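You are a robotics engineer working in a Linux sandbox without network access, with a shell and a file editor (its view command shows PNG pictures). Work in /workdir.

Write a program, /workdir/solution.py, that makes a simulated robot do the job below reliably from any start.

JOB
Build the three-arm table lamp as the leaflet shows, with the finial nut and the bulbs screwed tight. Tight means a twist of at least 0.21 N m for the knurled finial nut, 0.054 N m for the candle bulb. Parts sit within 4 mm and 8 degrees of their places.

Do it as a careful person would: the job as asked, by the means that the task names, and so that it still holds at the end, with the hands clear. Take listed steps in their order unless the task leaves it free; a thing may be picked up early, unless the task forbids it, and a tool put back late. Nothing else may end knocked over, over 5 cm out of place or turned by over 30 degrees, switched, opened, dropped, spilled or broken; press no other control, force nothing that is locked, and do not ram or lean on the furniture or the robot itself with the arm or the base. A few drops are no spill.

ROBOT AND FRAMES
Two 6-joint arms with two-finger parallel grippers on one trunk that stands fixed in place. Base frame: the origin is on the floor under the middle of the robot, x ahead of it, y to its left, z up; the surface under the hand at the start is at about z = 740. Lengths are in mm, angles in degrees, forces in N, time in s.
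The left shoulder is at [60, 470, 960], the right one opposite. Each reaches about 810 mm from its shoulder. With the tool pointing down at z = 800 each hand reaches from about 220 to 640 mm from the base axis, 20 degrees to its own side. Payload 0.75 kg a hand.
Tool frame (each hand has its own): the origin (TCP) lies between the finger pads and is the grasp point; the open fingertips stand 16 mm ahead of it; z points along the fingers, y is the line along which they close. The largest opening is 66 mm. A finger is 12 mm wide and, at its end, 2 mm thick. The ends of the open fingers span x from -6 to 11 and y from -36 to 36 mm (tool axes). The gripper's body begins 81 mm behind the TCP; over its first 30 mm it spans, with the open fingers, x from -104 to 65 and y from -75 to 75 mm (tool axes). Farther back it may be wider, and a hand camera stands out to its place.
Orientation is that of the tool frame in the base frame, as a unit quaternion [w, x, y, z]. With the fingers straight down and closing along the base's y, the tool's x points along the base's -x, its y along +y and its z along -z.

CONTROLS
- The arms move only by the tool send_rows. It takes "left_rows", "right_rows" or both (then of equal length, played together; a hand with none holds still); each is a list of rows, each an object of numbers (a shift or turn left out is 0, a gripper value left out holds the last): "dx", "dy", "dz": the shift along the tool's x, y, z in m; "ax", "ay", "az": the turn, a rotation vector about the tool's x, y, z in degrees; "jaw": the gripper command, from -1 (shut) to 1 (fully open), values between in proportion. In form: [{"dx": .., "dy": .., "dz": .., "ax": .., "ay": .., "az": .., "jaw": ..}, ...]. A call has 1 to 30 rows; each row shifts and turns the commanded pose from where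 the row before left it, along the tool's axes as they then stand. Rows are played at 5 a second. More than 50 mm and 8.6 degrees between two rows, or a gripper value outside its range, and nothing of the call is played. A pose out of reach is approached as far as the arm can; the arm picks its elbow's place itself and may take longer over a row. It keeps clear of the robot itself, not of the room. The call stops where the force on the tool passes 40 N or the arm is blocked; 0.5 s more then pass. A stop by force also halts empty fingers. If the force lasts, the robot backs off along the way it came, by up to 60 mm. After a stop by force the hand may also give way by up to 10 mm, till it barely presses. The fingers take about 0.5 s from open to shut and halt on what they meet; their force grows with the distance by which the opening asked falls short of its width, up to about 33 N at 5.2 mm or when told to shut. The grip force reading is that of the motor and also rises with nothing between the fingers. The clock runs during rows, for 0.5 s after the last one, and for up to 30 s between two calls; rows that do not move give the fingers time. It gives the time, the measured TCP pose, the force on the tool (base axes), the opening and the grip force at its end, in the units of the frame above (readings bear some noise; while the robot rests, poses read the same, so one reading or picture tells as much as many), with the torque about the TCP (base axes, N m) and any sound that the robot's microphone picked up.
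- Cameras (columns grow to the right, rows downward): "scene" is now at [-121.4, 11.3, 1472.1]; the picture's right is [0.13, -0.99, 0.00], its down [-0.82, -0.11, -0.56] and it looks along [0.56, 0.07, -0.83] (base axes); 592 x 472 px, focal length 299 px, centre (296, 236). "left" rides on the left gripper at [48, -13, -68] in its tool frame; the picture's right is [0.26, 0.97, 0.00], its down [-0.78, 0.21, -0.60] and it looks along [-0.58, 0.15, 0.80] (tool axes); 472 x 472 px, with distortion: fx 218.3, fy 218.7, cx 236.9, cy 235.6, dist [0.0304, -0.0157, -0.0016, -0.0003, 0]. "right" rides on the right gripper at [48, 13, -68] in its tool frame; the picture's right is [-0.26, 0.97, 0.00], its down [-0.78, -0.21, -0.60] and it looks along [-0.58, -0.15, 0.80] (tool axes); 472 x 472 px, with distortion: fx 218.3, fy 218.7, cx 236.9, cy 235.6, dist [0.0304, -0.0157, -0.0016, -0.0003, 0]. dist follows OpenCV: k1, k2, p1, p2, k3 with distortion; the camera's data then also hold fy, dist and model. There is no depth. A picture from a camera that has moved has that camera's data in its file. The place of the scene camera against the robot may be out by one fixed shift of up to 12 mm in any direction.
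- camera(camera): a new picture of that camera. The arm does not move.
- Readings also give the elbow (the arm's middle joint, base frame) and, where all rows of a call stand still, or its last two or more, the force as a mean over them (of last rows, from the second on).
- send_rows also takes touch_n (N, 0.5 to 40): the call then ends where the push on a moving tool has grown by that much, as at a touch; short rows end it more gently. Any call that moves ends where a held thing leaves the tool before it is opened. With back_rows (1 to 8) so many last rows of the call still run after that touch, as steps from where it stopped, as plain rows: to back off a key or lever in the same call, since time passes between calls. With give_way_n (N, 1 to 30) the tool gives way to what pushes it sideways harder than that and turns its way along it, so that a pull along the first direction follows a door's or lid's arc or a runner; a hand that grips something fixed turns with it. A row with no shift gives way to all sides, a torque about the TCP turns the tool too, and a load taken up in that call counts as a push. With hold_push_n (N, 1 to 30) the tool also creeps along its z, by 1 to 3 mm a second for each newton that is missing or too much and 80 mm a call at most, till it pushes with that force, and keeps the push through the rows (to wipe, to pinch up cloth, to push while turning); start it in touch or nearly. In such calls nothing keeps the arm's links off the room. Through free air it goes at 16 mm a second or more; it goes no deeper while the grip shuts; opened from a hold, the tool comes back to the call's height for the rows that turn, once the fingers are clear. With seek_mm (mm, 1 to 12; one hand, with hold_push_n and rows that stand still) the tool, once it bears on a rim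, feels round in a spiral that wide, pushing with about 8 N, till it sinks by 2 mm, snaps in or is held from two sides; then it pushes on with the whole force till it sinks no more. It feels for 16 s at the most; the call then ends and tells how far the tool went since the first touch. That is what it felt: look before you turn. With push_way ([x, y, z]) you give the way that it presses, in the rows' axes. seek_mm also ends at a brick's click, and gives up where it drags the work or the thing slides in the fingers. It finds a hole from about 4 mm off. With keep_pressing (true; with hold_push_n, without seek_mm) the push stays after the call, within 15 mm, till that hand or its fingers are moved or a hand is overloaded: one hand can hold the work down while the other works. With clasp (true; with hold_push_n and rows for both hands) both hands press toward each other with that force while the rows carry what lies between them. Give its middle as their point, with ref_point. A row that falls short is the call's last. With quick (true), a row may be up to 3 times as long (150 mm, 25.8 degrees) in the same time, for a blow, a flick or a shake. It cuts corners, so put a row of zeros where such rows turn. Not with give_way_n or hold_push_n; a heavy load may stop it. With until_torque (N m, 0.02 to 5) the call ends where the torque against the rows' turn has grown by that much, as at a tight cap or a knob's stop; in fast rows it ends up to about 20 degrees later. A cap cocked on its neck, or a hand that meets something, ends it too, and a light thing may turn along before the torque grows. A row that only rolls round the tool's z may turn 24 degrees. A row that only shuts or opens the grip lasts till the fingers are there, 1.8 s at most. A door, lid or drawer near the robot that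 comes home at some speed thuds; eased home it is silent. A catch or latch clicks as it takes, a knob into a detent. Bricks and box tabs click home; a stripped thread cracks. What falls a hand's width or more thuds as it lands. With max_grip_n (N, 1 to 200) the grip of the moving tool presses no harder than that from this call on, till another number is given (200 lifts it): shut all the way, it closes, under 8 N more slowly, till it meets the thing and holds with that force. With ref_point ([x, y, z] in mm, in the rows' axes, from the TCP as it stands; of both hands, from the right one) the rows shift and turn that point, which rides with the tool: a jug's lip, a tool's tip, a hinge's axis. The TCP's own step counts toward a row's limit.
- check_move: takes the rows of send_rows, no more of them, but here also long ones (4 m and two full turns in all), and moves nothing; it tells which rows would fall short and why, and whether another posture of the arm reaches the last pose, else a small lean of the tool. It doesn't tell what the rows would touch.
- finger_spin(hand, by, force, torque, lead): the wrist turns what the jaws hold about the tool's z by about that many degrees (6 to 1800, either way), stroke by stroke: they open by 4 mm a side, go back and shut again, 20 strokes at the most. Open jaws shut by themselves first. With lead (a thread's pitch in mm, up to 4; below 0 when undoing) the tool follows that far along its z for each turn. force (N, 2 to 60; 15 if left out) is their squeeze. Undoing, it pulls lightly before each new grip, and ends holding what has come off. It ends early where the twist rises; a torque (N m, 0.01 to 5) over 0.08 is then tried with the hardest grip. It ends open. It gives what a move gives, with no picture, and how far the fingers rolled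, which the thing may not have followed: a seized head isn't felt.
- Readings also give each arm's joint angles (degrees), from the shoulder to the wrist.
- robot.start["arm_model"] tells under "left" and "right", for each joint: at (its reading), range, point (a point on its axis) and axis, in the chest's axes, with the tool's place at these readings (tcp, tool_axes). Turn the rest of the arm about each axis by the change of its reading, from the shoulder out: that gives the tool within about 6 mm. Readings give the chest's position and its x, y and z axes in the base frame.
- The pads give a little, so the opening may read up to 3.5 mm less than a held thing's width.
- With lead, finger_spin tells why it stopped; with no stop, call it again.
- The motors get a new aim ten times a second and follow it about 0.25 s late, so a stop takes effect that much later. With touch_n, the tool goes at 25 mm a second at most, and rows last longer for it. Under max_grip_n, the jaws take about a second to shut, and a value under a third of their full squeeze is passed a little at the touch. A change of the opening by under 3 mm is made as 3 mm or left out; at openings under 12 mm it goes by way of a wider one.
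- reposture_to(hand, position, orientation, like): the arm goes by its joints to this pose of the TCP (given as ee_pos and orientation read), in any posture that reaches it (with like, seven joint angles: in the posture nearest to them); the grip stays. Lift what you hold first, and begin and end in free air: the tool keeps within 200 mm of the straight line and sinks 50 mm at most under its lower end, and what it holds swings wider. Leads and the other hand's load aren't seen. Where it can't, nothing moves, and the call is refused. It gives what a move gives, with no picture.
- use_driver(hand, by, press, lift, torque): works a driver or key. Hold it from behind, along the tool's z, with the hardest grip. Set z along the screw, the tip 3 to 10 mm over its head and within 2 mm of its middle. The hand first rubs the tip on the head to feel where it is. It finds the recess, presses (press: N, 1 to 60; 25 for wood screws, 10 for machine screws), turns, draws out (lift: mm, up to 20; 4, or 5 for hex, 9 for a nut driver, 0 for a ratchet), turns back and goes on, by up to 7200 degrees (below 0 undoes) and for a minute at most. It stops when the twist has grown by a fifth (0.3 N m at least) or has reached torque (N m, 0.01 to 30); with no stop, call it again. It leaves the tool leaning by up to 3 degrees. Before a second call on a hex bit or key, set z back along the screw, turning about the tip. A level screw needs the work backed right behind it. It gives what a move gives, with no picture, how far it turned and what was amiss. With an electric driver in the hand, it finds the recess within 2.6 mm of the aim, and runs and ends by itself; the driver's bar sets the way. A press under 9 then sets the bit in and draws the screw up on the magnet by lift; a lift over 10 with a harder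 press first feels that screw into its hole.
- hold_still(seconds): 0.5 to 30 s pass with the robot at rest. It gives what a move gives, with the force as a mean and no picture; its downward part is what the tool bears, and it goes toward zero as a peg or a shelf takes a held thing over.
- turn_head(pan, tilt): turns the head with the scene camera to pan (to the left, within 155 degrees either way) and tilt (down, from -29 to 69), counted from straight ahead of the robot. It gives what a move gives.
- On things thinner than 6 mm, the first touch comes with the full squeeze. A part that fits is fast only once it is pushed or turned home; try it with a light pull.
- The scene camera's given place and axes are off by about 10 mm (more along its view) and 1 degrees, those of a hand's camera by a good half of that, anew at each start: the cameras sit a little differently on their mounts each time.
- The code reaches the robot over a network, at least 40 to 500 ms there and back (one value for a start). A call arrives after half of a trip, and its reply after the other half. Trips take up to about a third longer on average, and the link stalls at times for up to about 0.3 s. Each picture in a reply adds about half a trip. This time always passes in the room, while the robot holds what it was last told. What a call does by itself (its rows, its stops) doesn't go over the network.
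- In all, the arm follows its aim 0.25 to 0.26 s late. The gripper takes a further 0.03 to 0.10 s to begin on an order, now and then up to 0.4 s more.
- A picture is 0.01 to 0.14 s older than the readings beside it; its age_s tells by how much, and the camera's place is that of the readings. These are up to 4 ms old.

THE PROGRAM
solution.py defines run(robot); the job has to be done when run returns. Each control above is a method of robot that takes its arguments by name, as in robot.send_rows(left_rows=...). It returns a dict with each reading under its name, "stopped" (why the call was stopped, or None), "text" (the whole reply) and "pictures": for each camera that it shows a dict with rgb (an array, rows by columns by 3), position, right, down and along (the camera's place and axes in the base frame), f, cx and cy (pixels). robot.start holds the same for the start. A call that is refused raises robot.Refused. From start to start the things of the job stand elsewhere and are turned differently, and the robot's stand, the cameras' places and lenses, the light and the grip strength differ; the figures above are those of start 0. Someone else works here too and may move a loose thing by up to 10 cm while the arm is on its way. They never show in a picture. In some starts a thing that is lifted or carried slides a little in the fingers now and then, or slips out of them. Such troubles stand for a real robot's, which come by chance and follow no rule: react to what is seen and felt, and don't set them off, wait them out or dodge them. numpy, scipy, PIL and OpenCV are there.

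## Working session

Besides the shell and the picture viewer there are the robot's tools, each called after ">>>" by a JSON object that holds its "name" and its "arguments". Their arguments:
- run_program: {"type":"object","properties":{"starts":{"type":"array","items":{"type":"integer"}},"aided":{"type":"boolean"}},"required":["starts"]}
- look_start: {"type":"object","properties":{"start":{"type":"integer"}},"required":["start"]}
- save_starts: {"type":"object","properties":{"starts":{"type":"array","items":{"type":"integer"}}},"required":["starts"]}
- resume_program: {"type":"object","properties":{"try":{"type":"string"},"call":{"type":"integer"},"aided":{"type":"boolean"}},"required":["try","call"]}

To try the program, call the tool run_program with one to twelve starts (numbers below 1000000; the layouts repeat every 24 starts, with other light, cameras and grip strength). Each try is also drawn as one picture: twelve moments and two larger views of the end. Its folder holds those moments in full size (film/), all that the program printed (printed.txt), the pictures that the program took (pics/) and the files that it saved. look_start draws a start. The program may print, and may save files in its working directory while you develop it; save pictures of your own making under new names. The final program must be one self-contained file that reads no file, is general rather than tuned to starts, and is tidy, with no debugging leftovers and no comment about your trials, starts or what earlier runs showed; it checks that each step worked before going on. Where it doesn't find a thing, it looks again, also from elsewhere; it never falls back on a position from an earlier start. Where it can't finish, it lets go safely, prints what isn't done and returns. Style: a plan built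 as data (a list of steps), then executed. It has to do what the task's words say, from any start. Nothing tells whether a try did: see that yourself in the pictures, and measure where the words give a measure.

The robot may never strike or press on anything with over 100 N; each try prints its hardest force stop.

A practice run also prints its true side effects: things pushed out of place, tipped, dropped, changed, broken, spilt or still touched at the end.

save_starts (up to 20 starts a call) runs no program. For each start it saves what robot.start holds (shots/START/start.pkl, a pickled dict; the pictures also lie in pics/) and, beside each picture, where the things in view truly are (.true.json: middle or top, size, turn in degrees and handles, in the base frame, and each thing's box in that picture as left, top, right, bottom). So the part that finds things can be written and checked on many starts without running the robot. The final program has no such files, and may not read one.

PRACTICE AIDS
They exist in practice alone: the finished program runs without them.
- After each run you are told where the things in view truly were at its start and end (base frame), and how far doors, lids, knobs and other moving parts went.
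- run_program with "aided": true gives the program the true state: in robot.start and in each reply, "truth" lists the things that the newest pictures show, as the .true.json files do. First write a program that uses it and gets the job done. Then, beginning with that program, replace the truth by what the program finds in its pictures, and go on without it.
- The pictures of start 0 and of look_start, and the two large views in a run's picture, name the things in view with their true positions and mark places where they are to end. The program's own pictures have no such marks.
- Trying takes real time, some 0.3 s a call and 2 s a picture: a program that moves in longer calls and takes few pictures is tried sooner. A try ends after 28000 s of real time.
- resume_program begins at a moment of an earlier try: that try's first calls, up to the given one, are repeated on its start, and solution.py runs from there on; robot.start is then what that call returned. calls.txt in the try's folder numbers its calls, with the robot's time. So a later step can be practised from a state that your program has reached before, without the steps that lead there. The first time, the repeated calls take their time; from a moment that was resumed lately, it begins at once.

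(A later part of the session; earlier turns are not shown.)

View /workdir/dev/a.png

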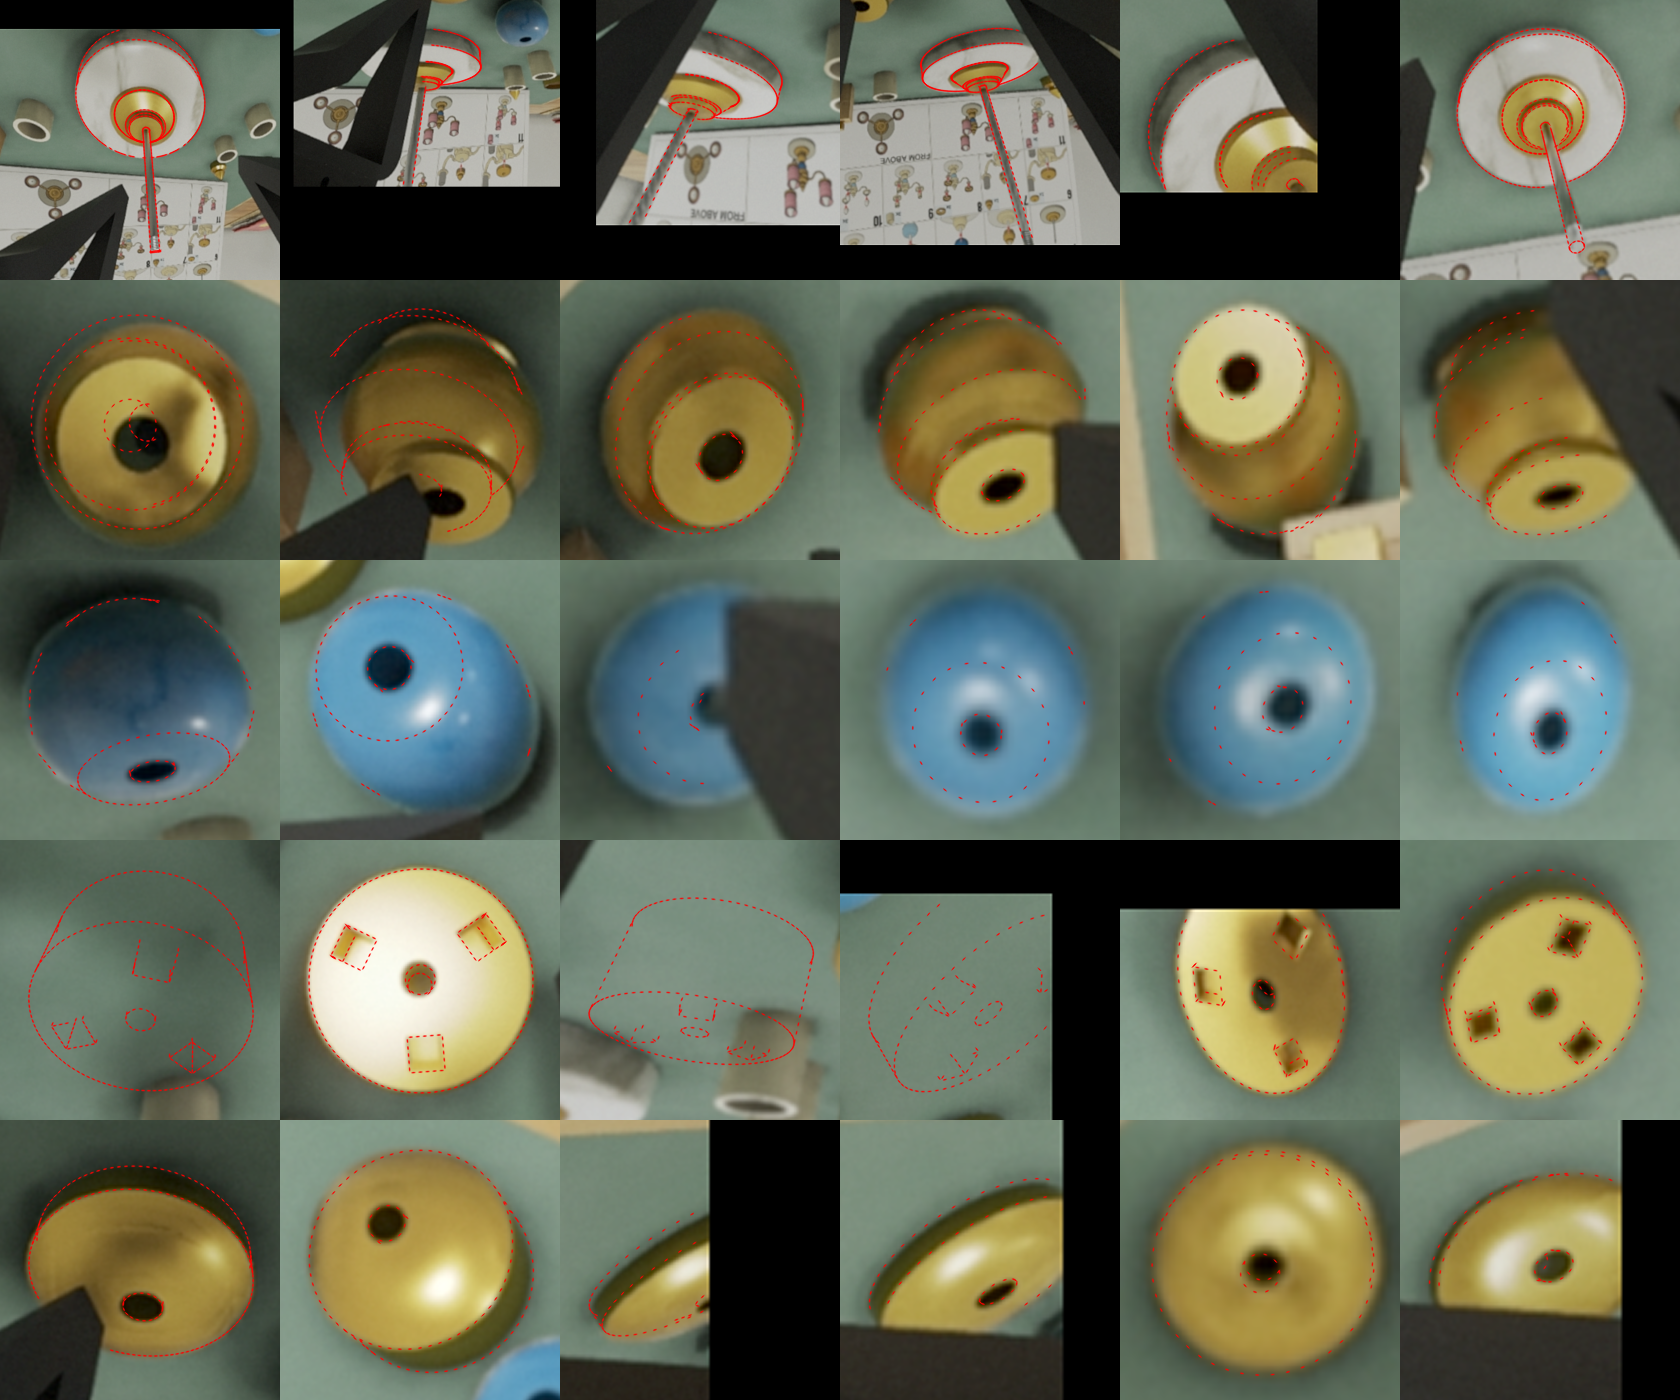

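View /workdir/dev/b.png

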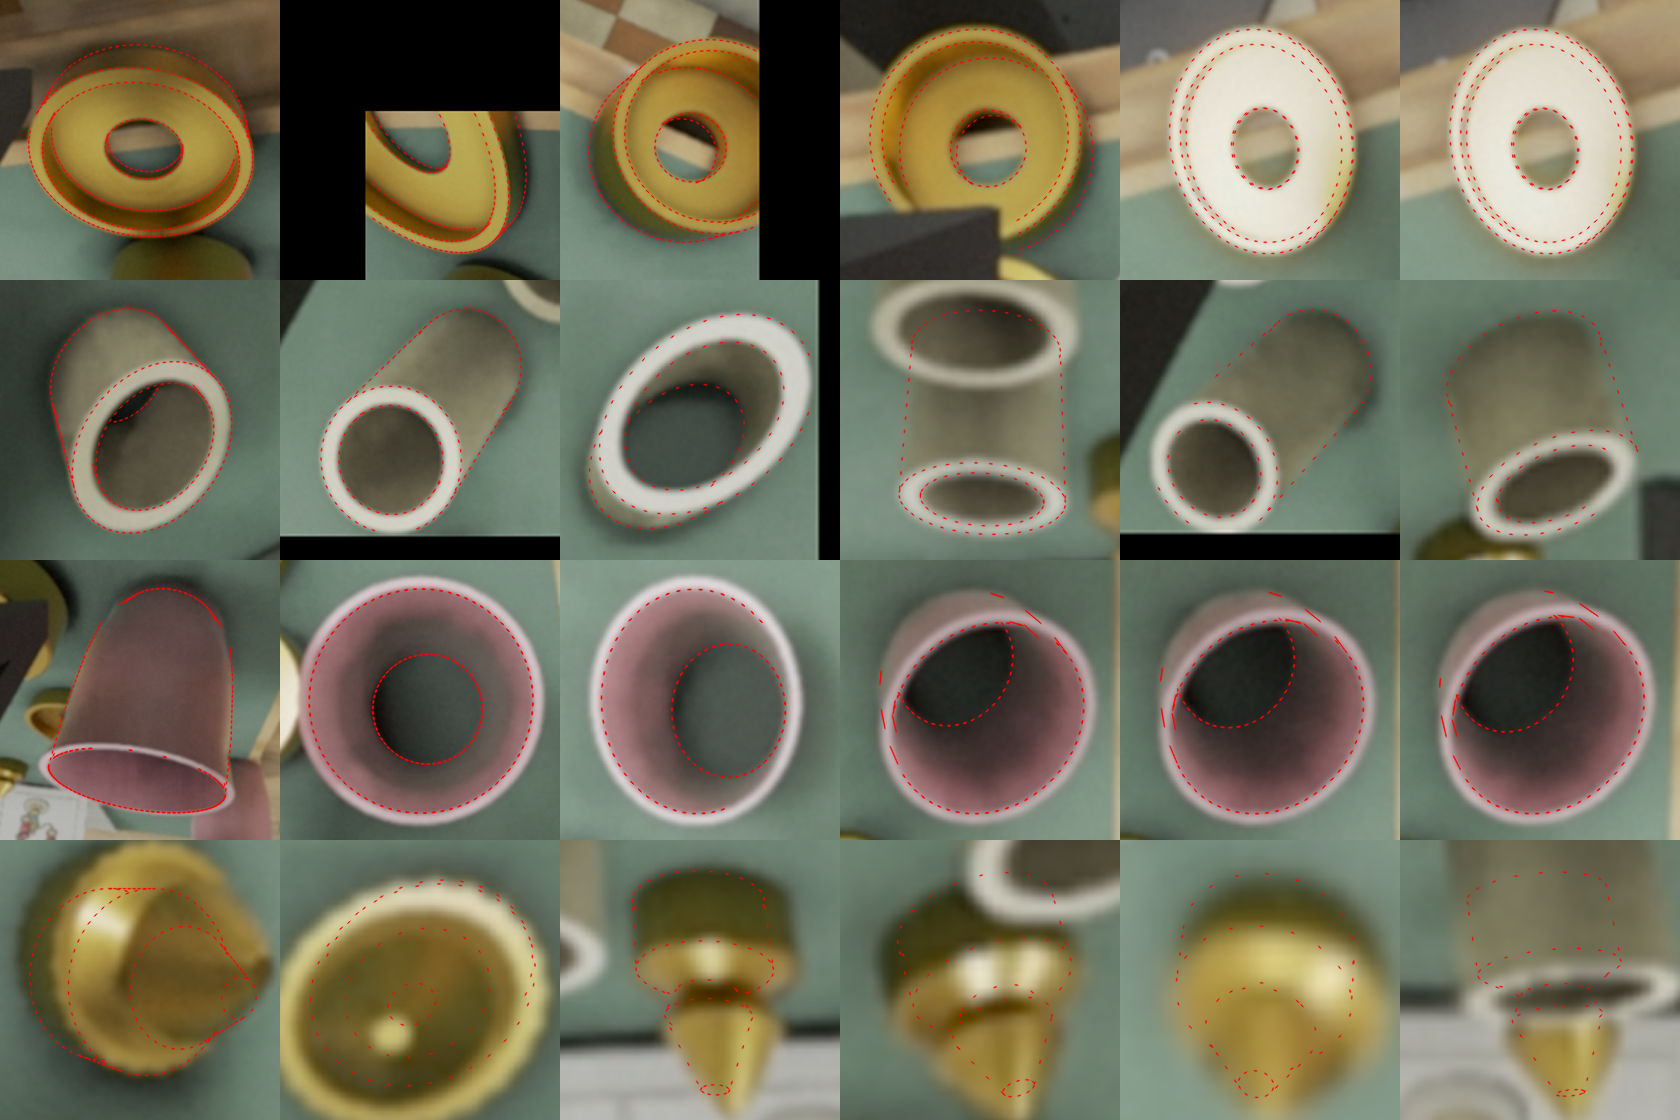

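```bash
cd /workdir; ls; ls dev dev/src runs; wc -l dev/src/*.py; free -m; nproc
```

```text
dev
pics
runs
shots
solution.py
start0
dev:
a.png
b.png
ba.py
ba0.pkl
ba1.pkl
ba1.txt
ba2.pkl
ba2.txt
baext.py
base0.py
base1.py
c.png
cal_006_start0.pkl
cal_007_start0.pkl
cal_007_start10.pkl
cal_007_start13.pkl
cal_007_start14.pkl
cal_007_start19.pkl
cal_007_start20.pkl
cal_007_start21.pkl
cal_007_start23.pkl
cal_007_start3.pkl
cal_007_start5.pkl
cal_007_start6.pkl
cal_007_start9.pkl
fit1.py
kin.py
lib.py
m0.png
m1.png
mont.py
poses.pkl
sel.py
src
t1.py
t10.py
t11.py
t12.py
t13.py
t14.py
t15.py
t16.py
t17.py
t18.py
t2.py
t3.py
t4.py
t5.py
t6.py
t7.py
t8.py
t9.py
tr_006_start0.pkl
tr_006_start1.pkl
tr_006_start2.pkl
tr_007_start0.pkl
tr_007_start14.pkl
tr_007_start3.pkl
tr_007_start5.pkl

dev/src:
00_head.py
10_geometry.py
20_arm.py
25_shapes.py
30_view.py
35_calibrate.py
40_fit.py

runs:
002_start1
004_start0
005_start0
006_start0
006_start1
006_start2
007_start0
007_start10
007_start13
007_start14
007_start19
007_start20
007_start21
007_start23
007_start3
007_start5
007_start6
007_start9
008_start0
   18 dev/src/00_head.py
   62 dev/src/10_geometry.py
   85 dev/src/20_arm.py
  186 dev/src/25_shapes.py
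   78 dev/src/30_view.py
  109 dev/src/35_calibrate.py
  116 dev/src/40_fit.py
  654 total
               total        used        free      shared  buff/cache   available
Mem:            3984         245        3817          13          90        3739
Swap:              0           0           0
2
```

```bash
cd /workdir/dev; cat src/00_head.py src/10_geometry.py src/20_arm.py src/25_shapes.py
```

```text
"""Builds the three-arm table lamp.  Lengths are in mm, angles in degrees, poses are 4x4 matrices."""
import itertools
import math
from dataclasses import dataclass, field

import cv2
import numpy as np
from scipy import ndimage
from scipy.spatial.transform import Rotation

cv2.setNumThreads(1)
X, Y, Z = 0, 1, 2
UP = np.array([0.0, 0.0, 1.0])


class Trouble(Exception):
    """A step did not work as meant."""


# ------------------------------------------------------------------ geometry

def spin(axis, degrees):
    """The pose (or poses) turned about one of the axes."""
    angle = np.radians(degrees)
    T = np.tile(np.eye(4), np.shape(angle) + (1, 1))
    i, j = (axis + 1) % 3, (axis + 2) % 3
    T[..., i, i] = T[..., j, j] = np.cos(angle)
    T[..., j, i], T[..., i, j] = np.sin(angle), -np.sin(angle)
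    return T


def shift(x, y=None, z=None):
    """The pose (or poses) shifted by a vector, or by three numbers."""
    vector = np.asarray(x, float) if y is None else np.stack(np.broadcast_arrays(x, y, z), -1)
    T = np.tile(np.eye(4), vector.shape[:-1] + (1, 1))
    T[..., :3, 3] = vector
    return T


def from_step(step):
    """The pose for six numbers: a shift and a rotation vector."""
    step = np.asarray(step, float)
    T = shift(step[..., :3])
    T[..., :3, :3] = Rotation.from_rotvec(step[..., 3:], degrees=True).as_matrix()
    return T


def to_step(T):
    return np.concatenate([T[..., :3, 3], Rotation.from_matrix(T[..., :3, :3]).as_rotvec(degrees=True)], -1)


def inverse(T):
    return np.linalg.inv(T)


def carried(T, points):
    """Points of a frame, as seen from outside it."""
    return np.asarray(points, float) @ np.swapaxes(T[..., :3, :3], -1, -2) + (
        T[..., None, :3, 3] if np.ndim(points) > 1 else T[..., :3, 3])


def length(vector):
    return np.linalg.norm(vector, axis=-1)


def unit(vector):
    return np.asarray(vector, float) / np.maximum(length(vector), 1e-9)[..., None]


def angle_between(a, b):
    return np.degrees(np.arccos(np.clip(np.sum(unit(a) * unit(b), -1), -1, 1)))


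def bearing(vector):
    return np.degrees(np.arctan2(vector[..., Y], vector[..., X]))


def wrapped(degrees, period=360.0):
    return (degrees + period / 2) % period - period / 2


# ------------------------------------------------------------------ the arms

UPPER_ARM, FOREARM, HAND, CRANK = 305.94, 300.0, 199.7, 11.31
JOINT_RANGE = np.array([[-100, -70, 22, -150, 12, -168], [110, 66, 170, 150, 121, 168]], float)
FLANGE_TO_TOOL = shift(HAND, 0, 0) @ spin(Y, 90)

# A finger's cross sections in the tool frame: z, x from and to, y from and to beyond half the opening.
FINGER = np.array([[16.3, -1.5, 8.4, 0, 2.1], [0, -6.5, 12, 1, 7.5], [-20, -13.8, 16.2, 3.1, 17.4],
                   [-40, -21.6, 21, 5.4, 24.2], [-50, -26, 28.5, 6, 25.5], [-80, -28, 29, 6, 27]])


def finger_walls(upper, lower):
    """The planes round the finger between two cross sections, as normals and offsets."""
    slope = (upper - lower)[1:] / (upper[0] - lower[0])
    normals = np.array([[-1, 0, slope[0]], [1, 0, -slope[1]], [0, -1, slope[2]], [0, 1, -slope[3]], UP, -UP])
    offsets = np.r_[upper[1:] * [-1, 1, -1, 1] + normals[:4, Z] * upper[0], upper[0], -lower[0]]
    return normals, offsets


FINGER_WALLS = [finger_walls(*pair) for pair in zip(FINGER, FINGER[1:])]


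class Arm:
    """One arm's kinematics.  The motors' readings are off; `errors` holds what the calibration found."""

    # Spread of the errors: six joint offsets, the camera's shift and turn, the arm's shift and lean on its stand.
    SPREAD = np.array([2, 0.5, 0.5, 4, 4, 4, 6, 6, 6, 0.35, 0.35, 0.35, 2.5, 2.5, 2.5, 0.35, 0.35])

    def __init__(self, side):
        self.side = side
        mirror = 1 if side == "right" else -1
        self.shoulder = np.array([60.0, -470.0 * mirror, 960.0])
        self.signs = np.array([mirror, 1, 1, mirror, 1, mirror])
        self.given_mount = shift(47.6, 12.7 * mirror, -67.6) @ spin(Z, 15 * mirror) @ spin(Y, -36.8) @ spin(Z, 90)
        self.errors, self.balance = np.zeros(len(self.SPREAD)), np.ones(3, np.float32)
        self.level = np.eye(4)

    def links(self, joints):
        """Frames of the shoulder, elbow, wrist and tool at these joint angles."""
        a = np.moveaxis(np.asarray(joints, float) * self.signs, -1, 0)
        shoulder = shift(self.shoulder) @ spin(Z, a[0]) @ spin(Y, a[1] + CRANK)
        elbow = shoulder @ shift(0, 0, UPPER_ARM) @ spin(Y, a[2] - CRANK - 90)
        wrist = elbow @ shift(FOREARM, 0, 0) @ spin(X, a[3])
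        return shoulder, elbow, wrist, wrist @ spin(Y, a[4]) @ spin(X, a[5]) @ FLANGE_TO_TOOL

    def forward(self, joints):
        return self.links(joints)[3]

    def backward(self, T):
        """Joint angles for tool poses, wrist bent downward; NaN where they are out of reach."""
        wrist = T[..., :3, 3] - HAND * T[..., :3, Z] - self.shoulder
        span = length(wrist)
        with np.errstate(invalid="ignore"):
            rise = np.degrees(np.arccos((UPPER_ARM ** 2 + span ** 2 - FOREARM ** 2) / (2 * UPPER_ARM * span)))
            bend = np.degrees(np.arccos((UPPER_ARM ** 2 + FOREARM ** 2 - span ** 2) / (2 * UPPER_ARM * FOREARM)))
        q1, q2, q3 = bearing(wrist), angle_between(wrist, UP) - rise - CRANK, 180 - bend + CRANK
        M = spin(Y, 90 - q2 - q3) @ spin(Z, -q1) @ T @ spin(Y, -90)
        q4, q6 = np.arctan2(M[..., 1, 0], -M[..., 2, 0]), np.arctan2(M[..., 0, 1], M[..., 0, 2])
        q5 = np.arccos(np.clip(M[..., 0, 0], -1, 1))
        return np.stack([q1, q2, q3, *np.degrees([q4, q5, q6])], -1) * self.signs

    def stand(self, errors):
        """Takes poses from where the arm believes them to where they are."""
        lean = spin(X, errors[..., 15]) @ spin(Y, errors[..., 16])
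        return self.level @ shift(self.shoulder + errors[..., 12:15]) @ lean @ shift(-self.shoulder)

    def tool(self, joints):
        """Where the tool truly is at these readings."""
        return self.stand(self.errors) @ self.forward(joints + self.errors[:6])

    def joints_for(self, T):
        """The readings at which the tool truly has these poses; NaN beyond the joints' range."""
        joints = self.backward(inverse(self.stand(self.errors)) @ T) - self.errors[:6]
        fits = ((joints >= JOINT_RANGE[0]) & (joints <= JOINT_RANGE[1])).all(-1)
        return np.where(fits[..., None], joints, np.nan)

    def mount(self, errors):
        """The camera's pose in the tool frame."""
        askew = spin(X, errors[..., 9]) @ spin(Y, errors[..., 10]) @ spin(Z, errors[..., 11])
        return shift(errors[..., 6:9]) @ self.given_mount @ askew

    def camera(self, joints, errors):
        return self.stand(errors) @ self.forward(joints + errors[..., :6]) @ self.mount(errors)


# ------------------------------------------------------------------ shapes of the parts

NOTHING, BRASS, BLUE, PINK, WHITE, BLACK, STEEL, WOOD, FELT = range(9)
MAT_TOP, TABLE_TOP = 749.0, 740.0


class Lathe:
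    """A turned body about z.  Its outline is a list of (radius, height), from the bottom round the outside."""

    def __init__(self, stuff, outline, at=(0, 0, 0)):
        self.stuff, self.outline, self.at = stuff, np.array(outline, float), np.array(at, float)
        self.low = self.outline[:, 1].min() - 1
        corners = np.round((self.outline - [0, self.low]) * 4 * 16 - 8).astype(np.int32)
        self.section = np.zeros(tuple(corners.max(0)[::-1] // 16 + 4), np.uint8)
        cv2.fillPoly(self.section, [corners], 1, shift=4)
        self.runs = np.roll(self.outline, -1, 0) - self.outline
        sharp = angle_between(self.runs, np.roll(self.runs, 1, 0)) > 32
        self.creases = self.outline[sharp & (self.outline[:, 0] > 0)]

    def holds(self, points):
        points = points - self.at
        row = np.clip((points[..., Z] - self.low) * 4, 0, self.section.shape[0] - 1).astype(int)
        column = np.minimum(np.hypot(points[..., X], points[..., Y]) * 4, self.section.shape[1] - 1).astype(int)
        return self.section[row, column] > 0

    def along_outline(self, spacing):
        """Radius, height and the outline's direction at evenly spaced places."""
        reach = np.r_[0, np.cumsum(length(self.runs))]
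        at = np.arange(spacing / 2, reach[-1], spacing)
        run = np.searchsorted(reach, at) - 1
        way = unit(self.runs)[run]
        return *(self.outline[run] + way * (at - reach[run])[:, None]).T, way

    def ring(self, radius, height, angle):
        return np.stack(np.broadcast_arrays(radius * np.cos(angle), radius * np.sin(angle), height), -1) + self.at

    def edges(self, eye, spacing):
        """Points on the lines that may show from this eye, and the lines' directions."""
        eye = eye - self.at
        radius, height, way = self.along_outline(spacing)
        with np.errstate(all="ignore"):
            grazing = (radius + way[:, 0] * (eye[Z] - height) / way[:, 1]) / np.hypot(eye[X], eye[Y])
        rim = (np.abs(grazing) < 1) & (radius > 0.5)
        lines = []
        for side in (-1, 1):
            angle = math.atan2(eye[Y], eye[X]) + side * np.arccos(grazing[rim])
            lines.append((self.ring(radius[rim], height[rim], angle), self.ring(*way[rim].T, angle) - self.at))
        for radius, height in self.creases:
            angle = np.linspace(0, 2 * np.pi, max(10, int(2 * np.pi * radius / spacing)), endpoint=False)
            lines.append((self.ring(radius, height, angle), self.ring(1, 0, angle + np.pi / 2) - self.at))
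        return lines

    def skin(self, spacing):
        radius, height, _ = self.along_outline(spacing)
        return np.vstack([self.ring(r, h, np.linspace(0, 2 * np.pi, int(2 * np.pi * r / spacing) + 1, endpoint=False))
                          for r, h in [*zip(radius, height), *self.creases]])


class Block:
    """A box between two corners; of NOTHING, it is a hole in what was listed before it."""

    def __init__(self, stuff, low, high, turn=0.0):
        self.stuff, self.box, self.turn = stuff, np.array([low, high], float), spin(Z, turn)[:3, :3]

    def holds(self, points):
        points = points @ self.turn
        return ((points >= self.box[0]) & (points <= self.box[1])).all(-1)

    def edges(self, eye, spacing):
        lines = []
        for axis, one, other in itertools.product(range(3), (0, 1), (0, 1)):
            count = max(3, int((self.box[1, axis] - self.box[0, axis]) / spacing))
            points = np.linspace(*self.box, 2 * count + 1)[1::2]
            points[:, axis - 1], points[:, axis - 2] = self.box[one, axis - 1], self.box[other, axis - 2]
            lines.append((points @ self.turn.T, np.tile(self.turn[:, axis], (count, 1))))
        return lines

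    def skin(self, spacing):
        spans = [np.linspace(low, high, int((high - low) / spacing) + 2) for low, high in self.box.T]
        points = np.stack(np.meshgrid(*spans), -1).reshape(-1, 3)
        return points[((points == self.box[0]) | (points == self.box[1])).any(1)] @ self.turn.T


class Tube:
    """A round bar that is bent in the plane of x and z, along a list of (x, z)."""

    def __init__(self, stuff, radius, bends):
        self.stuff, self.radius, self.bends = stuff, radius, np.insert(np.array(bends, float), Y, 0, 1)
        self.core = self.middle(2.0)[0]

    def middle(self, spacing):
        runs = np.diff(self.bends, axis=0)
        reach = np.r_[0, np.cumsum(length(runs))]
        at = np.arange(spacing / 2, reach[-1], spacing)
        run = np.searchsorted(reach, at) - 1
        return self.bends[run] + unit(runs)[run] * (at - reach[run])[:, None], unit(runs)[run]

    def holds(self, points):
        held = np.abs(points[..., Y]) < self.radius
        near = points[held]
        squares = np.sum(near ** 2, 1)[:, None] - 2 * near @ self.core.T + np.sum(self.core ** 2, 1)
        held[held] = (squares < self.radius ** 2).any(1)
        return held

    def edges(self, eye, spacing):
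        points, way = self.middle(spacing)
        across = unit(np.cross(way, eye - points)) * self.radius
        return [(points + across, way), (points - across, way)]

    def skin(self, spacing):
        points, way = self.middle(spacing)
        ways = [np.cross(way, [0, 1, 0]), np.array([0, 1.0, 0])]
        return np.vstack([points + self.radius * (ways[0] * math.cos(a) + ways[1] * math.sin(a))
                          for a in np.arange(8) * np.pi / 4])


class Shape:
    """A part's shape, made of bodies."""

    def __init__(self, *bodies):
        self.bodies = bodies
        self.skin = np.vstack([body.skin(2.5) for body in bodies if body.stuff])
        self.box = np.array([self.skin.min(0) - 0.05, self.skin.max(0) + 0.05])
        self.middle, self.reach = self.box.mean(0), length(self.box[1] - self.box[0]) / 2

    def stuff_at(self, points):
        stuff = np.zeros(points.shape[:-1], np.uint8)
        for body in self.bodies:
            stuff[body.holds(points)] = body.stuff
        return stuff

    def meets(self, eye, targets):
        """What the lines from the eye through the targets meet first, and at what distance."""
        ways = unit(targets - eye)
        with np.errstate(all="ignore"):
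            walls = (self.box[:, None] - eye) / ways
        first, last = np.maximum(walls.min(0).max(1), 0), walls.max(0).min(1)
        stuff, distance = np.zeros(len(ways), np.uint8), np.full(len(ways), np.inf)
        crossing = np.flatnonzero(first < last)
        if len(crossing):
            steps = np.linspace(first[crossing], last[crossing], min(90, int((last - first).max() / 0.9) + 2), axis=1)
            met = self.stuff_at(eye + ways[crossing, None] * steps[..., None])
            hit = (np.arange(len(crossing)), (met > 0).argmax(1))
            stuff[crossing], distance[crossing] = met[hit], np.where(met[hit] > 0, steps[hit], np.inf)
        return stuff, distance

    def edges(self, eye, spacing):
        """The lines that show from this eye: points, the way across each line, and the stuff on either side."""
        points, ways = map(np.vstack, zip(*[line for body in self.bodies for line in body.edges(eye, spacing)]))
        sight = unit(points - eye)
        across = np.cross(sight, ways)
        plain = length(across) > 0.2
        points, across = points[plain], unit(across[plain])
        stuff, distance = self.meets(eye, np.vstack([points - 0.7 * across, points + 0.7 * across]))
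        stuff, behind = stuff.reshape(2, -1).T, distance.reshape(2, -1).T - length(points - eye)[:, None]
        shown = (behind.max(1) > -1.5) & (behind.min(1) < 4) & ((behind.min(1) > -4) | (behind.max(1) > 4))
        return points[shown], across[shown], stuff[shown]


def bored(bore, *outline):
    """An outline closed through a bore of this radius."""
    return [(bore, outline[0][1]), *outline, (bore, outline[-1][1])]


SHAPES = {
    "foot": Shape(Lathe(WHITE, bored(0, (64, 0), (64, 12), (60, 16))),
                  Lathe(BRASS, bored(0, (27, 16), (27, 20), (20, 26), (13, 26), (13, 32))),
                  Lathe(STEEL, bored(0, (3, 32), (3, 160)))),
    "stem": Shape(Lathe(BRASS, bored(4, (14, 0), (14, 4), (12, 6), (17, 11), (19.5, 18), (17.5, 25), (12, 31), (13, 33), (13, 36)))),
    "bead": Shape(Lathe(BLUE, bored(4, (11, 0), (16.5, 4.5), (19, 10), (20, 15), (19, 20), (16.5, 25.5), (11, 30)))),
    "hub": Shape(Lathe(BRASS, bored(4, (27, 0), (27, 26))),
                 *[Block(NOTHING, (13.75, -4.25, 10), (22.25, 4.25, 26), turn) for turn in (0, 120, 240)]),
    "cover": Shape(Lathe(BRASS, bored(4, (23, 0), (23, 4), (18, 9), (10, 13), (6, 14)))),
    "nut": Shape(Lathe(BRASS, bored(0, (10, 0), (10, 12), (6, 14), (6.5, 17), (0.5, 28)))),
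    "pan": Shape(Lathe(BRASS, [(11, 0), (28, 0), (28, 12), (25, 12), (25, 3), (11, 3)])),
    "sleeve": Shape(Lathe(WHITE, bored(11, (14, 0), (14, 28)))),
    "shade": Shape(Lathe(PINK, [(17, 0), (19, 0), (23, 12), (25, 28), (25, 50), (27.5, 68), (25.5, 68), (23, 50), (23, 28), (21, 12)])),
    "bulb": Shape(Lathe(STEEL, bored(0, (4, 0), (6, 3), (6, 14))),
                  Lathe(WHITE, bored(0, (8, 14), (13, 22), (16, 34), (15, 46), (10.5, 60), (4, 72), (1.5, 74)))),
    "arm": Shape(Block(BRASS, (-4, -4, -12), (4, 4, 0)), Block(BRASS, (-5, -5, 0), (11, 5, 10)),
                 Tube(BRASS, 4, [(11, 5), (20, 4), (30, -6), (40, -20), (55, -27), (70, -22), (80, -10), (82, 5)]),
                 Lathe(BRASS, bored(0, (15, 5), (15, 8)), (82, 0, 0)),
                 Lathe(BLACK, [(0, 8), (10, 8), (10, 50), (6.5, 50), (6.5, 36), (0, 36)], (82, 0, 0))),
}
```

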